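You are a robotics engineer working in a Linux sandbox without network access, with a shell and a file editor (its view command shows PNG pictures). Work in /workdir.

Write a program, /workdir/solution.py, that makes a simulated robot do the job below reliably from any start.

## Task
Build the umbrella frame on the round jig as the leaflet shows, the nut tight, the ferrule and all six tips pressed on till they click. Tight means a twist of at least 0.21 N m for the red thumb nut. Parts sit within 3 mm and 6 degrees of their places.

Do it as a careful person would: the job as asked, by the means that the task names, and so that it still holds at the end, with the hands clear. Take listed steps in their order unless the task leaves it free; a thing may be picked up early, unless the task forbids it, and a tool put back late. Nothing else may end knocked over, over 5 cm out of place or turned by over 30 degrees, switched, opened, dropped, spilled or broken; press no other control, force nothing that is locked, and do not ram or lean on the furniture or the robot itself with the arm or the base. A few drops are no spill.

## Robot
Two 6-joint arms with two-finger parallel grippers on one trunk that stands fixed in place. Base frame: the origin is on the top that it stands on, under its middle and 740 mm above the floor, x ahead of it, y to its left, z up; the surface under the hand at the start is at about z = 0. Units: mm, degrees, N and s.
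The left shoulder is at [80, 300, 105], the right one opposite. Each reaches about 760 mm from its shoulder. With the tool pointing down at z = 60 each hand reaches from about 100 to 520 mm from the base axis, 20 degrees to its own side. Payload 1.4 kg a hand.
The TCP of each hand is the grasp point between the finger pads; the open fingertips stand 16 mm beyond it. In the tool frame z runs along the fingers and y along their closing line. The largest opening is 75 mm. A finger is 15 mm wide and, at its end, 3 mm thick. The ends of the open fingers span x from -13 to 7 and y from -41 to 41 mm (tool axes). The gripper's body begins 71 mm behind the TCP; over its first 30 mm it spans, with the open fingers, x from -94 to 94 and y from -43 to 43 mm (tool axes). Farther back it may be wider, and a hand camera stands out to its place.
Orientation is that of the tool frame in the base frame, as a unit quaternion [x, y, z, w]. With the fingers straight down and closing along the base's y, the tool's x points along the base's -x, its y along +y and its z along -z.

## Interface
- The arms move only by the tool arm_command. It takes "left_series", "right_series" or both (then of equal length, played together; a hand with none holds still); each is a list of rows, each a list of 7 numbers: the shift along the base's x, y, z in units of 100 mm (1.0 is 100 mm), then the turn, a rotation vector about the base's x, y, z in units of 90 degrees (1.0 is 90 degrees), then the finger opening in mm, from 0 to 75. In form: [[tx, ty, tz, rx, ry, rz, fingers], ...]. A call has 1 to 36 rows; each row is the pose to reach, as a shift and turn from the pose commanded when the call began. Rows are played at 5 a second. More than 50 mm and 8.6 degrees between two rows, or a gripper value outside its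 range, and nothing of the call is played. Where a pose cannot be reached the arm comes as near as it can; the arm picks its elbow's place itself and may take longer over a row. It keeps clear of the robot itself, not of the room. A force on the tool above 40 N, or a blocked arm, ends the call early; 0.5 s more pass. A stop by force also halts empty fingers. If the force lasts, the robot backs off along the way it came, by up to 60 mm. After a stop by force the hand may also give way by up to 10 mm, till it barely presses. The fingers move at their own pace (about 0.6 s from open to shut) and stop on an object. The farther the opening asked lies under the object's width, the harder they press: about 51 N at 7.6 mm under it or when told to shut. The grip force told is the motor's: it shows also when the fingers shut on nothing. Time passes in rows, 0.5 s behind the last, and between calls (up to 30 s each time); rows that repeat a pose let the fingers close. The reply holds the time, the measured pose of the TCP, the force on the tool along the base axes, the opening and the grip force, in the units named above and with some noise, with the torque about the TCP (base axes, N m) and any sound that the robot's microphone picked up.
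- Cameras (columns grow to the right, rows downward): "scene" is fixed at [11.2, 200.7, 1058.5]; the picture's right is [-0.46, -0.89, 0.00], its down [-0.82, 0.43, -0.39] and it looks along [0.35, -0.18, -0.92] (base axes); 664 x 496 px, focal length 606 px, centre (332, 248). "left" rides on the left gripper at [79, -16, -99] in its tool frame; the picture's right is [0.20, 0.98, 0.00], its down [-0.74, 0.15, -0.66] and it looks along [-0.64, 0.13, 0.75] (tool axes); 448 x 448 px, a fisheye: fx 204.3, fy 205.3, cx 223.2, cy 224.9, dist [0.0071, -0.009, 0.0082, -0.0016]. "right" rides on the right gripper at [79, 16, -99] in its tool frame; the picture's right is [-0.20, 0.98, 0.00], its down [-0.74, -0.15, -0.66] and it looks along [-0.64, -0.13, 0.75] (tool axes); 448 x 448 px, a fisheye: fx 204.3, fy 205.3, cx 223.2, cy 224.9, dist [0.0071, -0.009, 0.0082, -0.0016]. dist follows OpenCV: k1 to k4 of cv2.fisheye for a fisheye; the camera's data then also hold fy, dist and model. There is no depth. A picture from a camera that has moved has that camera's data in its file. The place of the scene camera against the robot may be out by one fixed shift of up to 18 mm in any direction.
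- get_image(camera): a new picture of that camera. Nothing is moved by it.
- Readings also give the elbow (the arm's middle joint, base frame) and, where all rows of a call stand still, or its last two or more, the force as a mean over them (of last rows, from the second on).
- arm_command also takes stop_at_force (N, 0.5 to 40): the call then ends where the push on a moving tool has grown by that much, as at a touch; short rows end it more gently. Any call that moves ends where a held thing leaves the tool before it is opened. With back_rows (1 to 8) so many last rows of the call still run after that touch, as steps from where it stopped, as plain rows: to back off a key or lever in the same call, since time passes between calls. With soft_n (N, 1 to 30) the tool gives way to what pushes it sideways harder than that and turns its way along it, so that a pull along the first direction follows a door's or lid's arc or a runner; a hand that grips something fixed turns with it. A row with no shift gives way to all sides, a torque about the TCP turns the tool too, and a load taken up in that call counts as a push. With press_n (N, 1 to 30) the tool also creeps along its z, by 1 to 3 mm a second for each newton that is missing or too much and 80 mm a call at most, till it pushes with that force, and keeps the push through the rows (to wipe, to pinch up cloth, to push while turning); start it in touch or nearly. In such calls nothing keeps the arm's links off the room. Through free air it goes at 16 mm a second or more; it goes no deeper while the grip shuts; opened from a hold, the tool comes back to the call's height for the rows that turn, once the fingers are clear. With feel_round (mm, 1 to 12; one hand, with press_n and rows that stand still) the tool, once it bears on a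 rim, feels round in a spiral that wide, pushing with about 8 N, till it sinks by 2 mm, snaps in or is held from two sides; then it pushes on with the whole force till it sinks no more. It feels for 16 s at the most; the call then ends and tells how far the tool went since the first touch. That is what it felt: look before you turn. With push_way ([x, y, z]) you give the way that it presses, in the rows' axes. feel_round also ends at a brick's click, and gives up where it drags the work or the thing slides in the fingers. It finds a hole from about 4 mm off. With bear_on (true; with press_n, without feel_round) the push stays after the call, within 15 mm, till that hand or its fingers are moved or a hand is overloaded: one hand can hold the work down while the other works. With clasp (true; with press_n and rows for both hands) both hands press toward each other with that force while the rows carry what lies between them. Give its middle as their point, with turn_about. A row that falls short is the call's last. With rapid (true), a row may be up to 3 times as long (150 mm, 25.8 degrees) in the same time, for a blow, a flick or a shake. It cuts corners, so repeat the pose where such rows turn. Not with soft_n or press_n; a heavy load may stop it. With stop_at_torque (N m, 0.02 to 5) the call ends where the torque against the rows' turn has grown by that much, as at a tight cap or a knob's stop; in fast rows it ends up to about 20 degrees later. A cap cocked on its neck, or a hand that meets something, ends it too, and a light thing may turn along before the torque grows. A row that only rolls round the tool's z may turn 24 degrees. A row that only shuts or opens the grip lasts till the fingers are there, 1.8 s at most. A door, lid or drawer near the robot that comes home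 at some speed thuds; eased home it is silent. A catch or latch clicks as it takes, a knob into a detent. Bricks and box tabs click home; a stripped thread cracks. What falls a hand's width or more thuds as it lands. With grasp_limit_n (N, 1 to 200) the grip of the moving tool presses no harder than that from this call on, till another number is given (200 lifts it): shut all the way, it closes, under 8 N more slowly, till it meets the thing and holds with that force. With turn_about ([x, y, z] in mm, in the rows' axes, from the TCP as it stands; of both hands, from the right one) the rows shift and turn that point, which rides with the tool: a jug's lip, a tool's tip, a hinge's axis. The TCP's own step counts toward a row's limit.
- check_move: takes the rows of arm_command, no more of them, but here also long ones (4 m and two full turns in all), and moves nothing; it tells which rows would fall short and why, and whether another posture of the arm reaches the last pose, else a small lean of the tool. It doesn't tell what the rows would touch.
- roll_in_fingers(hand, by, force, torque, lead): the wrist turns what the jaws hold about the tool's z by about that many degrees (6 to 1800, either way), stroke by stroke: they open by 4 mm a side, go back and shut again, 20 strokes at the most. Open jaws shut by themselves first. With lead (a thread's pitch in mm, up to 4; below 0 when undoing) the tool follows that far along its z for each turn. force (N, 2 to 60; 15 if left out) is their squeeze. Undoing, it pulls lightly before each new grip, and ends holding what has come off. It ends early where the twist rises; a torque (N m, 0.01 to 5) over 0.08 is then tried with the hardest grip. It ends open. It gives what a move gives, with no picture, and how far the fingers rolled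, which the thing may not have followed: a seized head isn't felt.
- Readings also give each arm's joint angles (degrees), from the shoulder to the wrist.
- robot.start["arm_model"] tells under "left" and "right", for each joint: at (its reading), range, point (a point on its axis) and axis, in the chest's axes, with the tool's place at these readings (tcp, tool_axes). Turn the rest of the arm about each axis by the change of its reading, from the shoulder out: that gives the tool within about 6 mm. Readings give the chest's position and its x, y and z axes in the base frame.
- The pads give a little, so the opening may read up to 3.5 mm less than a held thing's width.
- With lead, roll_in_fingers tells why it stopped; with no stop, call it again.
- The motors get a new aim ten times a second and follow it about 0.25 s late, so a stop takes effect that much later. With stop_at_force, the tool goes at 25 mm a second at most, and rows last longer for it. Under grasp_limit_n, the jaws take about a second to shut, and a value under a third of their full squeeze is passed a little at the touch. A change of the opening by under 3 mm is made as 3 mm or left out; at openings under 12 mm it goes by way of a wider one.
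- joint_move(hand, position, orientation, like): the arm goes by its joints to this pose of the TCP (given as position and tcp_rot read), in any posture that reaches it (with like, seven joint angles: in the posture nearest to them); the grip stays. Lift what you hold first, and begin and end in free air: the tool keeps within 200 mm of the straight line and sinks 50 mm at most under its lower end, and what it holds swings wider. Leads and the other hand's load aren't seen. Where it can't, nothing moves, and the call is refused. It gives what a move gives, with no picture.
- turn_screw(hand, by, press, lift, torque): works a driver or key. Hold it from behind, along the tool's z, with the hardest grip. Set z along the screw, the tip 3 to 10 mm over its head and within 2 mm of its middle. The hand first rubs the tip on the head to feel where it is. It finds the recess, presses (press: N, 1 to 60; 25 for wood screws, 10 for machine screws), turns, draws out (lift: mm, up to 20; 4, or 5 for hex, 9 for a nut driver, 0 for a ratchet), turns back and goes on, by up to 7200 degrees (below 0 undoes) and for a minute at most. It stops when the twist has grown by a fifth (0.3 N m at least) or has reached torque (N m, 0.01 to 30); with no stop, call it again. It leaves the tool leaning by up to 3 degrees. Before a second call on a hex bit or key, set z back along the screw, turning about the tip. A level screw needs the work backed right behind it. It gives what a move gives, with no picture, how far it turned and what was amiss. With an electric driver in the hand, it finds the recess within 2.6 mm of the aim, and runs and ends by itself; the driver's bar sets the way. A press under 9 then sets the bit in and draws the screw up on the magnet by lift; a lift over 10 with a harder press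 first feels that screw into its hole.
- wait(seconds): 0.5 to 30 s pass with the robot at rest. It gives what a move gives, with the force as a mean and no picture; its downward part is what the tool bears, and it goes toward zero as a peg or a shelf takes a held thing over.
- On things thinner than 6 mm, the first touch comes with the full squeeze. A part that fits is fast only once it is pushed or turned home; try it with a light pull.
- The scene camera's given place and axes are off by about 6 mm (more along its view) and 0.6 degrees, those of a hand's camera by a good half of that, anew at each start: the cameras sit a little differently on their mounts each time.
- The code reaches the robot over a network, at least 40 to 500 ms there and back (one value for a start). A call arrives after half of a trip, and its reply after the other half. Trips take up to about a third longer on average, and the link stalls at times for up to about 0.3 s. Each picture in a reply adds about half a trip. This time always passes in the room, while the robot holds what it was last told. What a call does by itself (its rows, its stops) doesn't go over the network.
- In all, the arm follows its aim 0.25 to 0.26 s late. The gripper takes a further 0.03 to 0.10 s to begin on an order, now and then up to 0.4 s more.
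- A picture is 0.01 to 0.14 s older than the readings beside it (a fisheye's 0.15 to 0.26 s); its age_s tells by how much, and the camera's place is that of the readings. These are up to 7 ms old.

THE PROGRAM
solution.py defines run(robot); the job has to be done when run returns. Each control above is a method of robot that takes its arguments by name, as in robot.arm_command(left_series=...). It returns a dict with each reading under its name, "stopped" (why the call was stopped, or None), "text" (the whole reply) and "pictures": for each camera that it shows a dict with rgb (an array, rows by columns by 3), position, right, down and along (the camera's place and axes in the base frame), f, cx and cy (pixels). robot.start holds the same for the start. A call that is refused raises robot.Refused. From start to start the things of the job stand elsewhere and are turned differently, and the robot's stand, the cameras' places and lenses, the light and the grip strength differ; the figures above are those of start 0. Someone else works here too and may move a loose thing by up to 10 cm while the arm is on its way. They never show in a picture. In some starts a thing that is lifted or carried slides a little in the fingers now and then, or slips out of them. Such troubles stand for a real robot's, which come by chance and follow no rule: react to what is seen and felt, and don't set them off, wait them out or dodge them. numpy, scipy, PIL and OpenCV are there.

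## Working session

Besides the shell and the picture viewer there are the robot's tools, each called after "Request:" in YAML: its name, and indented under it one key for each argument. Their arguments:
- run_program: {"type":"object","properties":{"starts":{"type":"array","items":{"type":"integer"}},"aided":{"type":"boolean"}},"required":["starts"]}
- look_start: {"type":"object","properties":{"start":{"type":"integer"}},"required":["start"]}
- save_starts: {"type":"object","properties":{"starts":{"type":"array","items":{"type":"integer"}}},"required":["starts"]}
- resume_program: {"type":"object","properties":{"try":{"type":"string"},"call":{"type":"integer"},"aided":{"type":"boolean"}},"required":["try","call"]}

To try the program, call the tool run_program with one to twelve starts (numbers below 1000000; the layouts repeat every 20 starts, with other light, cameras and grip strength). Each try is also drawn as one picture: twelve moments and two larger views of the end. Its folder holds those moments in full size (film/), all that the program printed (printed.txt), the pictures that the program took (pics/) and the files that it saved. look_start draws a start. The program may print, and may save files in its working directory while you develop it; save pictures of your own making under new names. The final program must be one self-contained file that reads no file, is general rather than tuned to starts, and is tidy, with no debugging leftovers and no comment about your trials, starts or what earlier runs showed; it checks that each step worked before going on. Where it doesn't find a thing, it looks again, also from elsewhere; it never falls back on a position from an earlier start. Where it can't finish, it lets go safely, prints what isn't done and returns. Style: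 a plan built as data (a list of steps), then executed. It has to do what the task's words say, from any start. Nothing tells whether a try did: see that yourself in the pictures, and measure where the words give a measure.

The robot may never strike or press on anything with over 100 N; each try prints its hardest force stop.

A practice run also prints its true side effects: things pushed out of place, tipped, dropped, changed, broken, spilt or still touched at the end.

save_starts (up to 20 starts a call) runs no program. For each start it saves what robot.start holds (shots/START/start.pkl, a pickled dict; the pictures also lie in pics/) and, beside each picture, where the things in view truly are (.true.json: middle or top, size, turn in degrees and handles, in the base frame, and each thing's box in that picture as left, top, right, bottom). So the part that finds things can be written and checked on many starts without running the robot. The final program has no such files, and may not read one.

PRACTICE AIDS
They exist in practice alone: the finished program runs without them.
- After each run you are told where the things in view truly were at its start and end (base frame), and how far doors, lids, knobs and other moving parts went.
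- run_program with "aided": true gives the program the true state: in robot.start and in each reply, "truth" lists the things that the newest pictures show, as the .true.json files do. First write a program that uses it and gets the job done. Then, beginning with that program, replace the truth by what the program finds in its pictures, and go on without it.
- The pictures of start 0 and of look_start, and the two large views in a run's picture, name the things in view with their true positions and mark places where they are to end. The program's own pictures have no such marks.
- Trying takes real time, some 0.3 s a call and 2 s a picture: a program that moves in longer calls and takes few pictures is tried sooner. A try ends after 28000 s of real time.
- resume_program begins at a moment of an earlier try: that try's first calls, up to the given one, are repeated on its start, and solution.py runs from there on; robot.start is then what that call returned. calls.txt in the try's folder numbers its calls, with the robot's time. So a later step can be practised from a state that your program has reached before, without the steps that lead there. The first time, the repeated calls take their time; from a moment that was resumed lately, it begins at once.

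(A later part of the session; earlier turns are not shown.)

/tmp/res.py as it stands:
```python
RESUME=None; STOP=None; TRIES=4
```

```bash
cd /workdir; ls; wc -l p?_*.py t7.py tdev.py; cat rb.sh build.sh
```

```text
all20.sh
build.sh
c1.pkl
c1.py
c2.py
d1.py
d2.py
dev.py
dv.py
ex.py
f1.py
f2.py
g1.py
g2.py
g3.py
g4.py
k1.py
k2.py
k3.py
kin.py
l1.py
l2.py
l3.py
m1.py
m2.py
m3.py
montage.py
old
p1_geo.py
p2_fit.py
p3_models.py
p4_arm.py
p5_see.py
p6_plan.py
p7_work.py
pics
q1.py
q10.py
q11.py
q12.py
q13.py
q14.py
q15.py
q16.py
q17.py
q18.py
q19.py
q2.py
q20.py
q3.py
q4.py
q5.py
q6.py
q7.py
q8.py
q9.py
rb.sh
runs
s1.py
shots
show.py
sim.py
sim2.py
solution.py
start0
t10.py
t2.py
t3.py
t4.py
t5.py
t6.py
t7.py
t8.py
t9.py
tdev.py
tlog.py
v
v1.py
v2.py
v3.py
v4.py
   355 p1_geo.py
   127 p2_fit.py
   161 p3_models.py
   397 p4_arm.py
   394 p5_see.py
   180 p6_plan.py
   560 p7_work.py
    30 t7.py
    50 tdev.py
  2254 total
#!/bin/bash
# [STOP=n] [TRIES=n] rb.sh [state.pkl] : dev build, for resuming if a state is given
if [ -n "$1" ]; then R="'$(ls /workdir/runs/$1)'"; else R=None; fi
echo "RESUME=$R; STOP=${STOP:-None}; TRIES=${TRIES:-4}" > /tmp/res.py
ALARM=${ALARM:-1500} ./build.sh p[0-9]_*.py tdev.py /tmp/res.py ${TAIL:-t7.py} && python3 -c "import solution"
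#!/bin/bash
# usage: [ALARM=s] build.sh file... ; concatenates into solution.py, dropping local imports; adds a watchdog unless ALARM=0
cat "$@" | ALARM=${ALARM:-900} python3 -c "
import sys,re,os
out=[];skip=False
for l in sys.stdin:
    if l.startswith(\"if __name__\"): skip=True; continue
    if skip and (l.startswith(' ') or not l.strip()): continue
    skip=False
    if re.match(r'from (kin|ex|p\d\w*) import',l): continue
    out.append(l)
a=int(os.environ['ALARM'])
if a: out.append('''

import signal as _signal
def _late(*a): raise SystemExit('watchdog')
_signal.signal(_signal.SIGALRM,_late); _signal.alarm(%d)
'''%a)
open('/workdir/solution.py','w').write(''.join(out))"
```

```bash
cd /workdir; cat p1_geo.py p3_models.py
```

```text
import collections
import copy
import functools
import itertools

import cv2
import numpy as np
from scipy.optimize import least_squares
from scipy.spatial import ConvexHull
from scipy.spatial.transform import Rotation

X, Y, Z = np.eye(3)


class Setback(Exception):
    """Something did not go as planned; the step may be tried again."""


# ---------------------------------------------------------------- poses (mm, degrees, 4 x 4 matrices)

def length(v):
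    return np.linalg.norm(v, axis=-1)


def unit(v):
    v = np.asarray(v, float)
    return v / np.maximum(length(v), 1e-12)[..., None]


def wrap(angle, period=360.0):
    return (angle + period / 2) % period - period / 2


def heading(v):
    return np.degrees(np.arctan2(v[..., 1], v[..., 0]))


def angle_between(a, b):
    return np.degrees(np.arccos(np.clip((unit(a) * unit(b)).sum(-1), -1, 1)))


def pose(position=(0, 0, 0), rotation=np.eye(3)):
    position = np.asarray(position, float)
    T = np.zeros(max(position.shape[:-1], rotation.shape[:-2]) + (4, 4))
    T[..., :3, :3], T[..., :3, 3], T[..., 3, 3] = rotation, position, 1
    return T


def shift(x=0.0, y=0.0, z=0.0):
    return pose(np.stack(np.broadcast_arrays(x, y, z), -1))


def spin(axis, degrees):
    """Turns about X, Y or Z."""
    k, a = int(axis.argmax()), np.radians(degrees)
    i, j = (k + 1) % 3, (k + 2) % 3
    T = np.zeros(np.shape(a) + (4, 4))
    T[..., k, k] = T[..., 3, 3] = 1
    T[..., i, i] = T[..., j, j] = np.cos(a)
    T[..., j, i], T[..., i, j] = np.sin(a), -np.sin(a)
    return T


def nudge(x):
    """The motion by three shifts and a rotation vector."""
    return pose(x[:3], cv2.Rodrigues(np.radians(np.asarray(x[3:], float)))[0])


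def turn_vector(T):
    return Rotation.from_matrix(T[..., :3, :3]).as_rotvec(degrees=True)


def motion(T):
    """The six numbers that `nudge` makes T from."""
    return np.concatenate([T[..., :3, 3], turn_vector(T)], -1)


def inverse(T):
    R = np.swapaxes(T[..., :3, :3], -1, -2)
    return pose(-(R @ T[..., :3, 3:])[..., 0], R)


def place(T, points):
    points = np.asarray(points, float)
    origin = T[:3, 3] if T.ndim == 2 else T[..., None, :3, 3]
    return points @ np.swapaxes(T[..., :3, :3], -1, -2) + origin


def blend(a, b, shares):
    """Poses on the straight way from a to b."""
    step = motion(inverse(a) @ b)
    return np.array([a @ nudge(step * share) for share in shares])


def combine(*factors):
    """All products of one pose from each list."""
    return functools.reduce(lambda a, b: (a.reshape(-1, 1, 4, 4) @ b.reshape(-1, 4, 4)).reshape(-1, 4, 4), factors)


class Frame:
    """A pose, in the base frame or in a parent frame."""

    def __init__(self, pose, parent=None):
        self.pose, self.parent = pose, parent

    def chain(self):
        return [self] + (self.parent.chain() if self.parent else [])

    def world(self, changes=()):
        T = self.pose @ changes[self] if self in changes else self.pose
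        return self.parent.world(changes) @ T if self.parent else T

    def hang(self, parent):
        """Gives the frame another parent without moving it."""
        T = self.world()
        self.pose, self.parent = inverse(parent.world()) @ T if parent else T, parent


# ---------------------------------------------------------------- pictures

def camera_pose(data):
    u, _, v = np.linalg.svd(np.array([data["right"], data["down"], data["along"]], float).T)
    return pose(data["position"], u @ v)


class Picture(Frame):
    """A picture with its lens; `hand` is the hand that carried the camera, as it stood then."""

    def __init__(self, data, pose, hand=None):
        super().__init__(pose, hand)
        self.rgb = np.asarray(data["rgb"])
        self.focal = np.array([data["f"], data.get("fy", data["f"])], float)
        self.centre = np.array([data["cx"], data["cy"]], float)
        self.dist = data.get("dist")

    def copy(self, pose, parent):
        twin = copy.copy(self)
        twin.pose, twin.parent = pose, parent
        return twin

    def _bend(self, angle):
        a, k = angle * angle, self.dist
        return 1 + a * (k[0] + a * (k[1] + a * (k[2] + a * k[3])))

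    def pixels(self, points):
        """Pixels of points in the camera's frame."""
        if self.dist is None:
            return points[..., :2] / np.maximum(points[..., 2:], 1e-3) * self.focal + self.centre
        r = np.hypot(points[..., 0], points[..., 1]) + 1e-9
        angle = np.minimum(np.arctan2(r, points[..., 2]), 1.5)
        return points[..., :2] * (angle * self._bend(angle) / r)[..., None] * self.focal + self.centre

    def project(self, points):
        return self.pixels(place(inverse(self.world()), points))

    def inside(self, pixels, border=3.0):
        rows, columns = self.rgb.shape[:2]
        if self.dist is not None:
            return length(pixels - [columns / 2, rows / 2]) < columns / 2 - 2 - border
        return (abs(pixels - [columns / 2, rows / 2]) < [columns / 2 - border, rows / 2 - border]).all(-1)

    def read(self, pixels, how=cv2.INTER_LINEAR):
        pixels = np.asarray(pixels, np.float32)
        return cv2.remap(self.rgb.astype(np.float32), pixels[..., 0], pixels[..., 1], how,
                         borderMode=cv2.BORDER_REPLICATE)


# ---------------------------------------------------------------- shapes

def polygon(sides, across, z):
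    """Corners of a regular polygon, `across` wide over its flats, with a flat facing along x."""
    a = (np.arange(sides) + 0.5) * 2 * np.pi / sides
    r = across / 2 / np.cos(np.pi / sides)
    return np.c_[r * np.cos(a), r * np.sin(a), np.full(sides, float(z))]


def corners(xs, ys, zs):
    return np.array(list(itertools.product(xs, ys, zs)), float)


def rectangle(x0, x1, half_width, z):
    return np.array([(x0, -half_width, z), (x1, -half_width, z), (x1, half_width, z), (x0, half_width, z)], float)


class Shape:
    """A rigid body: samples of its sharp edges, the round sides that make its outline,
    and the convex solids that hide and obstruct other things."""

    def __init__(self):
        self.edges = np.zeros((0, 4, 3))
        self.sides = []
        self.solids = []
        self.points = np.zeros((0, 3))

    def _add(self, point, tangent, normal_a, normal_b):
        rows = np.stack(np.broadcast_arrays(point, tangent, normal_a, normal_b), 1)
        self.edges = np.concatenate([self.edges, rows])
        return self

    def line(self, a, b, normal_a, normal_b, count):
        """A straight edge between two faces."""
        a, b = np.asarray(a, float), np.asarray(b, float)
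        along = ((np.arange(count) + 1) / (count + 1))[:, None]
        return self._add(a + (b - a) * along, unit(b - a), unit(normal_a), unit(normal_b))

    def outline(self, points, up, counts, closed=True):
        """The edges of a flat face; the corners run anticlockwise about `up`, round a hole clockwise."""
        ends = list(zip(points, np.roll(points, -1, 0)))[:None if closed else -1]
        for (a, b), count in zip(ends, np.resize(counts, len(ends))):
            self.line(a, b, up, np.cross(b - a, up), count)
        return self

    def solid(self, points):
        points = np.asarray(points, float)
        planes = ConvexHull(points).equations
        planes = planes[np.unique(planes.round(4), axis=0, return_index=True)[1]]
        middle = (points.max(0) + points.min(0)) / 2
        self.solids.append((planes, middle, length(points - middle).max()))
        self.points = np.concatenate([self.points, points])
        return self

    def rod(self, a, b, radius):
        across = np.linalg.svd(np.subtract([b], a))[2][1:]
        ring = polygon(8, 2 * radius, 0)[:, :2] @ across
        return self.solid(np.r_[ring + a, ring + b])

    def prism(self, base, height, counts, upright=2, ends=(-1, 1)):
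        top = base + height * Z
        if 1 in ends:
            self.outline(top, Z, counts)
        if -1 in ends:
            self.outline(np.roll(base[::-1], 1, 0), -Z, np.resize(counts, len(base))[::-1])
        for before, here, after in zip(np.roll(base, 1, 0), base, np.roll(base, -1, 0)):
            self.line(here, here + height * Z, np.cross(here - before, Z), np.cross(after - here, Z), upright)
        return self.solid(np.r_[base, top])

    def lathe(self, profile, spacing=3.0):
        """A round body. The (radius, z) corners run outward along the bottom, up and in again."""
        profile = np.asarray(profile, float)
        run = unit(np.roll(profile, -1, 0) - profile)
        normals = np.c_[run[:, 1], -run[:, 0]]
        for i, ((r0, z0), (r1, z1)) in enumerate(zip(profile, np.roll(profile, -1, 0))):
            before, after = normals[i - 1], normals[i]
            if r0 > 0 and run[i - 1] @ after > 0:
                count = 4 * max(3, int(1.57 * r0 / spacing + 0.37))
                out = polygon(count, 2 * np.cos(np.pi / count), 0)
                self._add(r0 * out + z0 * Z, np.cross(Z, out), before[0] * out + before[1] * Z,
                          after[0] * out + after[1] * Z)
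            if z1 > z0:
                self.sides.append((np.eye(4), r0, z0, r1, z1, max(1, int((z1 - z0) / spacing + 0.37))))
                sides = 12 if r0 < 10 else 20 if r0 < 40 else 48
                across = 2 * np.cos(np.pi / sides)
                self.solid(np.r_[polygon(sides, r0 * across, z0), polygon(sides, r1 * across, z1)])
        return self

    def tube(self, radius, z0, z1, bore=0.0, spacing=3.0):
        return self.lathe([(bore, z0), (radius, z0), (radius, z1), (bore, z1)], spacing)

    def join(self, other, T=np.eye(4)):
        R = T[:3, :3]
        edges = other.edges @ R.T
        edges[:, 0] += T[:3, 3]
        self.edges = np.concatenate([self.edges, edges])
        self.points = np.concatenate([self.points, place(T, other.points)])
        self.sides += [(T @ frame, *rest) for frame, *rest in other.sides]
        for planes, middle, radius in other.solids:
            normals = planes[:, :3] @ R.T
            self.solids.append((np.c_[normals, planes[:, 3] - normals @ T[:3, 3]], place(T, middle), radius))
        return self

    def bounds(self):
        points = self.points if self.solids else self.edges[:, 0]
        return points.min(0), points.max(0)

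    def corners(self):
        """The corner points of each solid."""
        return [self.points[(self.points @ planes[:, :3].T + planes[:, 3]).max(1) < 0.01] for planes, *_ in self.solids]

    def bevelled(self):
        """The solids with further planes that touch their edges, for truer distances."""
        ways = np.array([unit(way) for way in itertools.product((-1, 0, 1), repeat=3) if 1 <= way.count(0) <= 2])
        return [(np.r_[planes, np.c_[ways, -(points @ ways.T).max(0)]], middle, radius)
                for (planes, middle, radius), points in zip(self.solids, self.corners)]

    def samples(self, eye):
        """Edge points, their tangents, their outward normals (zero off the outline) and whether
        they show to an eye that is given in the shape's frame."""
        point, tangent, a, b = self.edges.transpose(1, 0, 2)
        view = unit(eye - point)
        fa, fb = (a * view).sum(1), (b * view).sum(1)
        on_outline = np.minimum(fa, fb) < 0.02
        shows = (np.maximum(fa, fb) > 0.1) & (on_outline | ((a * b).sum(1) < 0.6))
        out = [(point, tangent, (a + b) * on_outline[:, None], shows)]
        for frame, r0, z0, r1, z1, count in self.sides:
            e = (eye - frame[:3, 3]) @ frame[:3, :3]
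            slope = (r1 - r0) / (z1 - z0)
            cosine = (r0 + slope * (e[2] - z0)) / (np.hypot(e[0], e[1]) + 1e-9)
            s = np.tile((np.arange(count) + 0.5) / count, 2)[:, None]
            a = np.arctan2(e[1], e[0]) + np.repeat([-1, 1], count) * np.arccos(min(max(cosine, -1), 1))
            radial = np.stack([np.cos(a), np.sin(a), 0 * a], 1) @ frame[:3, :3].T
            points = frame[:3, 3] + radial * (r0 + (r1 - r0) * s) + (z0 + (z1 - z0) * s) * frame[:3, 2]
            out.append((points, radial * slope + frame[:3, 2], radial, np.full(2 * count, abs(cosine) < 0.9)))
        return [np.concatenate(column) for column in zip(*out)]

    def hides(self, eye, points, grow=-0.25):
        """Which points lie behind one of the solids, all in the shape's frame."""
        hidden = np.zeros(len(points), bool)
        reach = length(points - eye)
        rays = (points - eye) / reach[:, None]
        for planes, middle, radius in self.solids:
            along = rays @ (middle - eye)
            near = np.flatnonzero((((middle - eye) ** 2).sum() - along ** 2 < (radius + 2 * abs(grow)) ** 2)
                                  & (along - radius < reach) & ~hidden)
            if len(near):
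                start = planes[:, :3] @ eye + planes[:, 3] - grow
                rate = rays[near] @ planes[:, :3].T
                crossing = -start / np.where(abs(rate) < 1e-9, 1e-9, rate)
                enter = np.where(rate < 0, crossing, 0).max(1)
                leave = np.where(rate >= 0, crossing, np.inf).min(1)
                hidden[near] = enter < np.minimum(leave, reach[near] - 0.3)
        return hidden

    def distance(self, points, radii, limit):
        """How far balls in the shape's frame are from its solids, up to `limit`."""
        gaps = np.full(len(points), float(limit))
        low, high = self.bounds
        index = np.flatnonzero(np.maximum(low - points, points - high).max(1) < radii + limit)
        points, radii = points[index], radii[index]
        for planes, middle, radius in self.bevelled if len(index) else ():
            near = ((points - middle) ** 2).sum(1) < (radii + radius + limit) ** 2
            gap = (points[near] @ planes[:, :3].T + planes[:, 3]).max(1) - radii[near]
            gaps[index[near]] = np.minimum(gaps[index[near]], gap)
        return gaps


class Body(Frame):
    """A shape at a pose."""

    def __init__(self, shape, pose, parent=None):
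        super().__init__(pose, parent)
        self.shape = shape

    def middle(self):
        return place(self.world(), np.mean(self.shape.bounds, 0))

    @property
    def radius(self):
        return length(np.subtract(*self.shape.bounds)) / 2

    def hides(self, eye, points, grow=1.0):
        back = inverse(self.world())
        return self.shape.hides(place(back, eye), place(back, points), grow)
from p2_fit import *


# ---------------------------------------------------------------- the things of the job

def jig_shape():
    post = Shape().lathe([(0, 9.3), (4.85, 9.3), (4.85, 99.5), (0, 99.5)], spacing=6)
    post.edges = post.edges[:0]
    face = np.array([(-13, 99.5), (13, 99.5), (13, 112.6), (10.9, 112.6), (7.7, 105), (-7.7, 105), (-10.9, 112.6),
                     (-13, 112.6)])
    for s in (1, -1):
        post.outline(np.c_[np.full(8, 4.9 * s), face * [s, 1]], s * X, [5, 2, 0, 2, 5, 2, 0, 2])
        post.line((-4.9, 13 * s, 112.6), (4.9, 13 * s, 112.6), Z, s * Y, 3)
        post.line((-4.9, 13 * s, 99.5), (4.9, 13 * s, 99.5), -Z, s * Y, 3)
        post.solid([(x, y * s, z) for x in (-4.9, 4.9) for y, z in [(13, 105), *face[2:5]]])
    post.solid(corners((-4.9, 4.9), (-13, 13), (99.5, 105)))
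    jig = Shape().tube(117.8, 0, 9.3, spacing=4.5).tube(23.6, 9.3, 13.2, spacing=4)
    jig.prism(polygon(6, 34.1, 13.2), 27, 6, 6, ends=(1,)).outline(polygon(6, 12, 40.2)[::-1], Z, 2)
    for k in range(6):
        jig.join(post, spin(Z, 60 * k) @ shift(100))
    return jig


def leaflet_shape():
    lean = shift(z=4) @ spin(Y, 30)
    face = place(lean, [(0, 211, 340), (0, 211, 0), (0, -211, 0), (0, -211, 340)])
    sheet = Shape().outline(face, lean[:3, :3] @ -X, (20, 40, 20), closed=False)
    return sheet.solid(np.r_[face, corners((0, 175), (-211, 211), (0,))])


def rib_rack_shape():
    rack = Shape().prism(rectangle(-115, 115, 60, 0), 6, (30, 15), 1)
    for y in (-42, 42):
        rack.prism(rectangle(-115, 115, 4, 6) + y * Y, 10, (20, 1), 1, ends=(1,))
    return rack


def tip_rack_shape():
    return Shape().prism(rectangle(-30, 229, 30, 0), 10, (35, 10), 1).tube(14, 10, 28)


def shaft_shape():
    shaft = Shape().prism(polygon(6, 12, 0), 25, 2, 8, ends=(-1,)).tube(11, 25, 31, spacing=2)
    shaft.prism(polygon(6, 12, 31), 68, 2, 16, ends=(1,))
    return shaft.lathe([(0, 99), (3.85, 99), (3.85, 139.3), (3, 140.2), (0, 140.2)], 2)


def crown_shape():
    side = [(26, -15), (26, -3.4), (21, -3.4), (21, -6.4), (15.2, -6.4), (15.2, 6.4), (21, 6.4), (21, 3.4), (26, 3.4)]
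    top = place(spin(Z, np.arange(0, 360, 60)), np.c_[side, np.full(9, 16)]).reshape(-1, 3)
    crown = Shape().outline(top, Z, (4, 2, 1, 2, 4, 2, 1, 2, 4)).outline(polygon(6, 12.1, 16)[::-1], Z, 2)
    return crown.prism(polygon(6, 52, 0), 16, 8, 4, ends=(-1,))


def rib_shape():
    side = np.array([(0, -6, -4), (4.8, -6, -4), (4.8, -3, -4), (120, -3, -4)])
    rib = Shape().prism(np.r_[side, side[::-1] * [1, -1, 1]], 8, (2, 1, 24, 2, 24, 1, 2, 5), 3)
    rib.solids = []
    rib.solid(corners((0, 4.8), (-6, 6), (-4, 4))).solid(corners((4.8, 120), (-3, 3), (-4, 4)))
    return rib.join(Shape().lathe([(0, 120), (2, 120), (2, 132), (1.3, 133), (0, 133)], 1.5), spin(Y, 90))


class Kind:
    """A sort of part. `fold` is its symmetry about z (0 if round), `holds` are the points where it may be
    gripped, `width` is its width there and `rest` its usual pose on a level top, between rails `rails` high."""

    def __init__(self, name, shape, colour, fold, holds=(), width=0.0, rest=np.eye(4), bore=0.0, rails=0.0):
        self.name, self.shape, self.colour, self.fold, self.rest, self.bore = name, shape, colour, fold, rest, bore
        self.holds, self.width, self.rails = holds, width, rails
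        self.turns = spin(X, [0, 180]) if fold == 1 else spin(Z, np.arange(0, 360, 360 / (fold or 24)))
        points = np.r_[shape.points, shape.edges[:, 0]]
        points = points[np.unique((points / 7).round(), axis=0, return_index=True)[1]]
        self.balls = np.c_[points, np.ones(len(points))]


def ring(name, colour, radius, height, bore):
    return Kind(name, Shape().tube(radius, 0, height, bore, 2), colour, 0, [0.6 * height * Z], 2 * radius, bore=bore)


RUNNER_PROFILE = [(7.2, 0), (17, 0), (17, 5), (12.4, 5), (12.4, 24), (19, 24), (19, 32), (7.2, 32)]
FERRULE_PROFILE = [(4.4, 0), (7.9, 0), (7.5, 11), (6.55, 23), (4, 27.6), (0, 27.6)]
TIP_PROFILE = [(2.5, 0), (6, 0), (6, 20.5), (5.3, 23), (3.6, 25.1), (1, 26), (0, 26)]

SHAFT = Kind("shaft", shaft_shape(), "steel", 6, [70 * Z, 85 * Z], 12)
RUNNER = Kind("runner", Shape().lathe(RUNNER_PROFILE, 2), "black", 0, [28 * Z], 38)
SPACER = ring("spacer", "cream", 10.5, 20, 7.2)
CROWN = Kind("crown", crown_shape(), "white", 6, [9 * Z], 52)
RIB = Kind("rib", rib_shape(), "black", 1, [32 * X, 48 * X, 64 * X], 6, shift(-66.5, 0, 4))
COVER = ring("cover", "black", 25, 8, 4.4)
WASHER = ring("washer", "blue", 16, 8, 4.4)
NUT = ring("nut", "red", 13.7, 13, 4.2)
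FERRULE = Kind("ferrule", Shape().lathe(FERRULE_PROFILE, 1.5), "black", 0, [13 * Z], 15,
               shift(z=7.4) @ spin(Y, 92.5) @ shift(z=-13))
TIP = Kind("tip", Shape().lathe(TIP_PROFILE, 1.5), "yellow", 0, [14 * Z], 12,
           shift(z=6) @ spin(Y, 90) @ shift(z=-13), rails=2.0)
RIB_RACK = Kind("rib rack", rib_rack_shape(), "wood", 2)
TIP_RACK = Kind("tip rack", tip_rack_shape(), "wood", 1, rest=shift(-99.5))


class Part(Body):
    def __init__(self, kind, pose, parent=None):
        super().__init__(kind.shape, pose, parent)
        self.kind = kind

    def axis(self):
        return self.world()[:3, 0 if self.kind is RIB else 2]

    def upright(self):
        return abs(self.axis()[2]) > 0.8

    def heights(self):
        z = place(self.world(), self.shape.points)[:, 2]
        return z.min(), z.max()


# ---------------------------------------------------------------- the hand, in the tool frame

FINGER_THICKNESS = np.array([(16, 2.6), (15, 2.8), (8, 4.15), (0, 5.5), (-8, 7.2), (-20, 10.8), (-35, 17.5),
                             (-50, 23.8), (-71, 24)])
FINGER_BACK = np.array([(16, -6, 0), (14, -7, 0.1), (7, -13.6, 0.2), (0, -19.5, 0.2), (-8, -27, 0.8),
                        (-18, -35.8, 1.4), (-30, -46.5, 2.1), (-55, -88, 3), (-71, -92, 3)])


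def finger_edges(opening, s):
    """A finger's outer front, back and inner front edges."""
    return (np.array([(6, s * (opening / 2 + y), z) for z, y in FINGER_THICKNESS]),
            np.array([(x, s * (opening / 2 + y), z) for z, x, y in FINGER_BACK]),
            np.array([(6, s * opening / 2, z) for z, _ in FINGER_THICKNESS]))


@functools.lru_cache(None)
def hand_shape(opening):
    hand = Shape().solid(corners((-94, 7), (-50, 50), (-85, -69)))
    for s, part in itertools.product((1, -1), (slice(0, 4), slice(3, 6), slice(5, 7), slice(6, 9))):
        hand.solid(np.concatenate([edge[part] for edge in finger_edges(opening, s)]))
    return hand


def finger_outlines(opening):
    outlines = Shape()
    for s in (1, -1):
        front, back, inner = finger_edges(opening, s)
        for a, b in zip(front[1:7], front[2:8]):
            outlines.line(a, b, X, s * Y, 5)
        for a, b in zip(back[1:6], back[2:7]):
            outlines.line(a, b, -s * Y, -X, 4)
        outlines.line(inner[0], front[0], X, Z, 2)
    return outlines


@functools.lru_cache(None)
def hand_balls(side, opening):
    """Balls (x, y, z, radius) that fill the hand."""
    balls = [(-44, 0, z, 33) for z in (-105, -135, -165)]
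    balls += [(x, y, -80, 13) for x in np.linspace(-85, -3, 6) for y in np.linspace(-34, 34, 5)]
    balls += [(80, 16 * side, -102, 19), (52, 11 * side, -118, 13), (26, 6 * side, -124, 13), (0, 0, -128, 13)]
    for z, count in (14.6, 4), (10.5, 4), (5.5, 4), (0, 4), (-7, 4), (-15, 4), (-24, 4), (-35, 4), (-48, 4), (-62, 5):
        r = np.interp(-z, -FINGER_THICKNESS[:, 0], FINGER_THICKNESS[:, 1]) / 2
        back = np.interp(-z, -FINGER_BACK[:, 0], FINGER_BACK[:, 1])
        balls += [(x, s * (opening / 2 + r), z, r) for x in np.linspace(back + r, 6 - r, count) for s in (1, -1)]
    return np.array(balls, float)
```

```bash
cd /workdir; cat p4_arm.py
```

```text
from p3_models import *


# ---------------------------------------------------------------- the arms' geometry

JOINT_RANGES = np.array([[-148, 173], [-88, 118], [20, 175], [-88, 88], [2, 178], [-118, 118]], float)
PARKED = np.array([-15, -15, 85, 80, 90, 0.0])
DETOUR = np.array([0.45, 1.4, 1.5, 1.4, 0.8, 0.9])
STIFFNESS = np.array([80, 80, 80, 10, 10, 10]) * 1000 * np.radians(1)  # N mm per degree
UPPER_ARM, FOREARM = 264.0, np.hypot(245, 60)
TOOL_IN_WRIST = shift(-44, 0, -166.3) @ spin(Y, 180)


def links(side, q):
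    """The frames of the six joints and of the tool; side is 1 for the right arm, -1 for the left."""
    q = np.moveaxis(q, -1, 0)
    steps = [shift(60, -300 * side, 105) @ spin(Z, side * q[0]), shift(20) @ spin(Y, q[1]),
             shift(z=UPPER_ARM) @ spin(Y, q[2] - 90), shift(245, 0, 60) @ spin(Y, q[3] - 90),
             shift(z=-74) @ spin(X, side * (90 - q[4])), spin(Z, -side * q[5]), TOOL_IN_WRIST]
    return list(itertools.accumulate(steps, np.matmul))


def forward(side, q):
    return links(side, q)[-1]


def backward(side, T):
    """Joint angles for tool poses; NaN out of reach."""
    wrist = T @ inverse(TOOL_IN_WRIST)
    d = wrist[..., :3, 3] - [60, -300 * side, 105]
    azimuth = heading(d)
    M = spin(Z, -azimuth) @ wrist
    lean = np.degrees(np.arcsin(np.clip(-M[..., 1, 2], -1, 1)))
    pitch = np.arctan2(M[..., 0, 2], M[..., 2, 2])
    roll = heading((spin(X, -lean) @ spin(Y, -np.degrees(pitch)) @ M)[..., 0])
    out, up = length(d[..., :2]) - 20 + 74 * np.sin(pitch), d[..., 2] + 74 * np.cos(pitch)
    span = np.hypot(out, up)
    with np.errstate(invalid="ignore"):
        upper = np.arctan2(out, up) - np.arccos((UPPER_ARM ** 2 + span ** 2 - FOREARM ** 2) / (2 * UPPER_ARM * span))
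    fore = np.arctan2(60, 245) - np.arctan2(up - UPPER_ARM * np.cos(upper), out - UPPER_ARM * np.sin(upper))
    return np.stack([side * azimuth, np.degrees(upper), wrap(np.degrees(fore - upper) + 90),
                     wrap(np.degrees(pitch - fore) + 90), 90 - side * lean, -side * roll], -1)


def slack(q):
    """Degrees to the nearest joint's end."""
    return np.nan_to_num(np.minimum(q - JOINT_RANGES[:, 0], JOINT_RANGES[:, 1] - q).min(-1), nan=-99)


def error_terms(side, q):
    """What the true joint angles differ from their readings by: offsets, sag and play under the hand's weight."""
    frames = links(side, q)
    weight = frames[-1] @ [-40, 0, -95, 1]
    lever = np.stack([(np.cross((weight - frame[..., 3])[..., :3], -Z) * (frame[..., :3, :3] @ axis)).sum(-1)
                      for frame, axis in zip(frames, (Z, Y, Y, Y, -side * X, -side * Z))], -1)[..., None]
    one = np.broadcast_to(np.eye(6), q.shape + (6,))
    return np.concatenate([one, (one * lever / 200)[..., 1:5], (one * np.tanh(lever / 5))[..., 3:]], -1)


ERROR_GUESS = np.array([0, 0, 0, 0, 0, 0, 0.2, 0.3, 0.4, 0.4, 0.2, 0.2, 0.2])
ERROR_SPREAD = np.array([1, 1, 1.5, 2.5, 2.5, 2.5, 0.3, 0.3, 0.4, 0.4, 0.15, 0.15, 0.15])
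TRUNK_GUESS, TRUNK_SPREAD = np.array([0, -0.9]), np.array([0.4, 0.7])


def trunk_pose(tilts):
    """The trunk's lean about the chest."""
    return shift(z=105) @ spin(X, tilts[0]) @ spin(Y, tilts[1]) @ shift(z=-105)


LIMBS = {1: Shape().rod((0, 0, 0), (0, 0, 300), 46), 2: Shape().rod((-30, 0, 50), (280, 0, 50), 42),
         6: Shape().rod((-44, 0, -85), (-44, 0, -200), 36)}


def pose_spread(mm, degrees):
    return np.repeat([mm, degrees], 3).astype(float)


# ---------------------------------------------------------------- one arm

class Arm:
    """One arm. Poses and joint angles are the true ones, as far as the calibration tells them."""

    def __init__(self, cell, name):
        self.cell, self.name, self.side = cell, name, 1 if name == "right" else -1
        self.errors = ERROR_GUESS.copy()
        self.mount = self.seen_mount = inverse(self.read_pose()) @ camera_pose(cell.readings["pictures"][name])
        self.opening, self.load = 75.0, None
        self.hand, self.onward, self.claims = None, np.ones(6), []
        self.retreat, self.carry = [], None
        self.lens = Picture(cell.readings["pictures"][name], np.eye(4))
        self.restart()
        self.sense()

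    def links(self, q):
        return [self.cell.trunk @ T for T in links(self.side, q)]

    def forward(self, q):
        return self.cell.trunk @ forward(self.side, q)

    def backward(self, T):
        return backward(self.side, inverse(self.cell.trunk) @ T)

    def reading(self, key):
        return self.cell.readings[f"{self.name}_{key}"]

    def strain(self, q, point, force):
        """How far past q the soft joints have to be aimed for the hand to exert that force at that point."""
        held = inverse(self.forward(q)) @ np.append(point, 1)
        levers = (self.forward(q[..., None, :] + 0.01 * np.eye(6)) @ held[..., None, :, None])[..., :3, 0] - point
        return levers @ force / np.radians(0.01) / STIFFNESS

    def strength(self, q, point, way):
        """The greatest push along the way that the arm can give in these postures."""
        forces = np.arange(2, 37.0, 2)
        strain = forces[:, None] * self.strain(q, point, way)[..., None, :]
        lag = self.forward(q[..., None, :] + strain) - self.forward(q[..., None, :])
        fine = (abs(strain).max(-1) < 13.5) & (length(lag[..., :3, 3]) < 95) & (slack(q[..., None, :] + strain) > 2)
        return 2.0 * np.cumprod(fine, -1).sum(-1)

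    def read_pose(self):
        return pose(self.reading("position"), Rotation.from_quat(self.reading("tcp_rot")).as_matrix())

    def read_joints(self):
        q = backward(self.side, self.read_pose())
        return q if slack(q) > 0 else np.delete(self.reading("joint angles"), 2)

    def true_joints(self, q):
        return q + error_terms(self.side, q) @ self.errors

    def joints(self):
        return self.true_joints(self.read_joints())

    @property
    def width(self):
        return float(np.clip(self.reading("grip_width"), 0, 75))

    @property
    def shoulder(self):
        return np.array([60, -300 * self.side, 105.0])

    def restart(self):
        """Takes the pose that the arm has as the one that it aims at."""
        self.commanded, self.goal = self.read_pose(), self.joints()

    def sense(self):
        """Renews the hand's frame from the readings."""
        self.hand = Body(hand_shape(round(self.width)), self.forward(self.joints()))
        if self.load:
            self.load.parent = self.hand

    def aim(self):
        return self.forward(self.goal)

    def play(self, path, **options):
        """Plays joint rows. Returns why the arm did not go all the way, or None."""
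        for first in range(0, len(path), 36):
            q = path[first:first + 36]
            poses = forward(self.side, q - error_terms(self.side, q) @ self.errors)
            rows = np.c_[(poses - self.commanded)[:, :3, 3] / 100, turn_vector(poses @ inverse(self.commanded)) / 90,
                         np.full(len(q), self.opening)]
            reply = self.cell.call("arm_command", **{f"{self.name}_series": rows.tolist()}, **options)
            self.commanded, self.goal = poses[-1], q[-1]
            self.sense()
            short = next((str(v) for k, v in reply.items() if k.startswith(self.name) and "out of reach" in k), None)
            if reply["stopped"] or short or "press_n" in options:
                self.restart()
            if reply["stopped"] or short:
                return reply["stopped"] or short
        return None

    def rows_through(self, stations, mm=35.0, degrees=7.5, start=None):
        """Rows along straight lines in joint space from the present goal, each row short enough."""
        rows, q = [], self.goal if start is None else start
        for station in stations:
            fine = q + (station - q) * np.linspace(0, 1, 41)[:, None]
            T = self.forward(fine)
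            steps = motion(inverse(T[:-1]) @ T[1:])
            cost = np.r_[0, np.cumsum(np.maximum.reduce([length(steps[:, :3]) / mm, length(steps[:, 3:]) / degrees,
                                                         abs(np.diff(fine, axis=0)).max(1) / 10]) + 1e-9)]
            shares = np.interp(np.linspace(0, cost[-1], int(cost[-1]) + 2)[1:], cost, np.linspace(0, 1, 41))
            rows.append(q + (station - q) * shares[:, None])
            q = station
        return np.concatenate(rows)

    def rows_along(self, poses, mm=15.0, degrees=7.5, partly=False):
        """Rows along straight lines of the tool from the present goal; if `partly`, as far as the arm reaches."""
        rows, T = [], self.aim()
        for target in poses:
            step = motion(inverse(T) @ target)
            count = int(max(length(step[:3]) / mm, length(step[3:]) / degrees)) + 1
            rows.append(self.backward(blend(T, target, np.arange(1, count + 1) / count)))
            T = target
        rows = np.concatenate(rows)
        in_reach = np.minimum.accumulate(slack(rows)) > -3
        if not in_reach[0 if partly else -1]:
            raise Setback(f"the {self.name} arm cannot reach along its way")
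        return rows[in_reach]

    def move(self, rows):
        """A move through free air."""
        trouble = self.play(np.r_[rows, rows[-1:]])
        if trouble:
            raise Setback(f"the {self.name} arm was stopped: {trouble}")

    def glide(self, *poses, mm=15.0):
        self.move(self.rows_along(poses, mm))

    def approach(self, T, way):
        """Comes to a pose in free air from the side that `way` points to. Each joint arrives turning as
        it will go on to, so friction holds it back by the same angle each time, and that lag is allowed for."""
        line = self.backward(pose(np.linspace(9, 0, 5)[:, None] * way) @ T)
        q = line[-1]
        if slack(line).min() < 0:
            raise Setback(f"the {self.name} arm cannot reach along its way")
        advance = (T - self.forward(q + np.eye(6)))[:, :3, 3] @ way
        self.onward = np.sign(q - line[2] + 0.04 * advance + 0.12 * self.onward)
        first = np.where(self.onward * (q - line[0]) < DETOUR, q - self.onward * DETOUR, line[0])
        self.move(np.r_[self.rows_along([self.forward(first)]), [first], line[1:]])
        self.restart()

    def settle(self, T, way, within):
        """Approaches a pose till the hand is that near to it, across the way."""
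        for _ in range(4):
            self.approach(T, way)
            miss = (self.hand.pose - T)[:3, 3]
            if length(miss - 0.7 * (miss @ way) * way) < within:
                return

    def withdraw(self):
        """Goes back into free air by the poses noted on the way in."""
        poses, self.retreat = self.retreat, []
        if poses:
            self.move(self.rows_along(poses, 10, partly=True))

    def holds(self, kind):
        return self.width > max(kind.width - 4.5, 2)

    def travel(self, q):
        """Goes to these joint angles by a clear way."""
        self.move(self.rows_through(self.cell.route(self, q)))

    def grip(self, opening, **options):
        self.opening = float(np.clip(opening, 0, 75))
        self.play(np.repeat([self.goal], 3, 0), **options)

    def picture(self):
        data = self.cell.call("get_image", camera=self.name)["pictures"][self.name]
        self.sense()
        picture = Picture(data, self.mount, self.hand)
        picture.arm, picture.joints, picture.tints = self, self.read_joints(), None
        other = self.cell.other(self)
        picture.robot = [self.hand, other.hand, self.cell.stand, *self.limbs(), *other.limbs()]
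        return picture

    def limbs(self):
        frames = self.links(self.joints())
        return [Body(shape, frames[k]) for k, shape in LIMBS.items()]

    def balls(self, frames, opening, load):
        """Centres and radii of balls that fill the hand, what it holds and the arm."""
        hand = hand_balls(self.side, round(opening))
        hand = hand if load is None else np.r_[hand, load]
        parts = [(frames[6], hand), (frames[4], np.array([(0, 0, 0, 36), (40, 0, 0, 36), (0, 0, 74, 40.0)])),
                 (frames[2], np.array([(x, 0, 50, 42.0) for x in range(0, 240, 45)])),
                 (frames[1], np.array([(0, 0, z, 46.0) for z in range(60, 300, 50)]))]
        return (np.concatenate([place(T, balls[:, :3]) for T, balls in parts], 1),
                np.concatenate([balls[:, 3] for _, balls in parts]), len(hand))

    def load_balls(self):
        return place_balls(self.load.pose, self.load.kind.balls) if self.load else None

    def room(self, postures=None):
        """Balls that fill the room that the arm takes up now and in the postures that it claims."""
        q = np.array(postures or [self.goal, *self.claims])
        centres, radii, _ = self.balls(self.links(q), self.opening, None if postures else self.load_balls())
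        keep = coarse(radii)
        return np.c_[centres[:, keep].reshape(-1, 3), np.tile(radii[keep], len(q))]


# ---------------------------------------------------------------- the robot among its things

class Cell:
    """The robot and what is known of the things around it."""

    ROOMY = 20.0

    def __init__(self, robot):
        self.robot, self.readings = robot, robot.start
        self.sounds, self.trunk = [], trunk_pose(TRUNK_GUESS)
        self.left, self.right = self.arms = Arm(self, "left"), Arm(self, "right")
        stand = Shape().tube(56, 0, 60).tube(50, 60, 115).rod((0, 0, 110), (-250, 0, 700), 30)
        reserve = Shape()
        for arm in self.arms:
            foot = pose(arm.shoulder * [1, 1, 0])
            stand.join(Shape().solid(corners((-55, 55), (-115, 115), (0, 7))).tube(50, 0, 140), foot)
            reserve.join(Shape().tube(75, 0, 140), foot)
        self.stand, self.reserve = Body(stand, np.eye(4)), Body(reserve, np.eye(4))
        self.bodies, self.pictures, self.unseen, self.jig, self.focus = [], [], [], None, None
        self.placed, self.done = {}, []

    def call(self, control, **arguments):
        try:
            reply = getattr(self.robot, control)(**arguments)
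        except self.robot.Refused as refusal:
            raise Setback(f"{control} was refused: {refusal}") from refusal
        if "left_position" in reply:
            self.readings = reply
        self.sounds += [str(reply["heard"])] if reply.get("heard") else []
        return reply

    def other(self, arm):
        return self.left if arm is self.right else self.right

    def loose(self, kind):
        return [body for body in self.bodies if isinstance(body, Part) and body.kind is kind and not body.parent]

    def gaps(self, arm, q, opening, load=None, bodies=None):
        """For each row of joint angles, the least gaps to anything else: that of the fingers with their
        `load` (balls in the tool frame), and that of the rest of the arm. With `bodies`, it is for a later
        scene: those bodies, and the other arm parked."""
        frames = arm.links(q)
        centres, radii, in_hand = arm.balls(frames, opening, load)
        gaps = centres[..., 2] - radii
        points, sizes = centres.reshape(-1, 3), np.tile(radii, len(q))
        low, high = points.min(0) - 70, points.max(0) + 70
        for body in [self.stand, self.reserve, *self.unseen, *(self.bodies if bodies is None else bodies)]:
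            T = body.world()
            box = place(T, corners(*zip(*body.shape.bounds)))
            if (box.max(0) > low).all() and (box.min(0) < high).all():
                near = np.flatnonzero(points[:, 2] - sizes < box[:, 2].max() + self.ROOMY)
                near = near[abs(points[near, 0] - box[:, 0].mean()) - sizes[near] < np.ptp(box[:, 0]) / 2 + self.ROOMY]
                if body in (self.stand, self.reserve):
                    near = near[near % len(radii) < len(radii) - 5]
                gap = body.shape.distance(place(inverse(T), points[near]), sizes[near], self.ROOMY)
                gaps.flat[near] = np.minimum(gaps.flat[near], gap)
        big = np.flatnonzero(radii > 12.5)
        others = self.other(arm).room() if bodies is None else self.other(arm).room([PARKED])
        others = others[(abs(others[:, :3] - (low + high) / 2) < (high - low) / 2 + 70).all(1)]
        own = coarse(radii)
        to_other = length(centres[:, own, None] - others[:, :3]) - radii[own, None] - others[:, 3] - 25
        hand = big[big < in_hand]
        to_self = length(centres[:, hand, None] - centres[:, None, -11:-1]) - radii[hand, None] - radii[-11:-1]
        to_self[:, :3, 3:6] = self.ROOMY
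        rest = np.minimum.reduce([gaps[:, big].min(1), to_other.min((1, 2), initial=99), to_self.min((1, 2))])
        return np.minimum([np.delete(gaps, big, 1).min(1), rest], self.ROOMY)

    def clearance(self, arm, q, opening, load=None):
        return self.gaps(arm, q, opening, load).min(0)

    def route(self, arm, goal):
        """Joint stations of a clear way to the goal."""
        start, load = arm.goal, arm.load_balls()
        ends = np.array([start, goal])
        end_gaps, end_points = self.clearance(arm, ends, arm.opening, load), arm.forward(ends)[:, :3, 3]

        def clear(way, gap):
            q = arm.rows_through(way[1:], 12, 4, way[0])
            near_ends = end_gaps + gap / 120 * length(arm.forward(q)[:, None, :3, 3] - end_points) - 1.5
            return (slack(q).min() >= min(2, slack(ends).min())
                    and (self.clearance(arm, q, arm.opening, load) >= np.minimum(near_ends.min(1), gap)).all())

        lifts = np.array([(0, -a, -b, 0, 0, 0) for a, b in [(0, 0), (10, 0), (20, 0), (35, 0), (10, 20), (25, -15), (50, -10)]])
        ways = sorted(([start, start + a, goal + b, goal] for a in lifts for b in lifts),
                      key=lambda way: length(np.diff(way, axis=0)).sum())
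        way = (next((way for way in ways if clear(way, 17)), None)
               or grow_way(start, goal, lambda *leg: clear(leg, 14)) or grow_way(start, goal, lambda *leg: clear(leg, 6)))
        if not way:
            raise Setback(f"no clear way for the {arm.name} arm")
        return [q for before, q in zip(way, way[1:]) if abs(q - before).max() > 1e-6] or [goal]


def grow_way(start, goal, clear):
    """Grows trees of clear legs from both ends till they meet. Returns the stations, or None."""
    random, trees = np.random.default_rng(0), ([[start]], [[goal]])
    for k in range(700):
        mine, other = trees[k % 2], trees[1 - k % 2]
        target = start + (goal - start) * random.uniform(size=6) + random.normal([0, -15, 0, 0, 0, 0], 30)
        branch = min(mine, key=lambda branch: length(branch[-1] - target))
        q = branch[-1] + unit(target - branch[-1]) * random.uniform(5, 35)
        if clear(branch[-1], q):
            mine.append([*branch, q])
            rest = min(other, key=lambda branch: length(branch[-1] - q))
            if clear(q, rest[-1]):
                stations = (mine[-1] + rest[::-1])[::1 - 2 * (k % 2)]
                way = stations[:1]
                for here, after in zip(stations[1:], stations[2:]):
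                    way += [] if clear(way[-1], after) else [here]
                return way + [goal]
    return None


def coarse(radii):
    return np.flatnonzero((radii > 12.5) | (np.arange(len(radii)) % 7 == 0))


def place_balls(T, balls):
    return np.c_[place(T, balls[:, :3]), balls[:, 3]]
```

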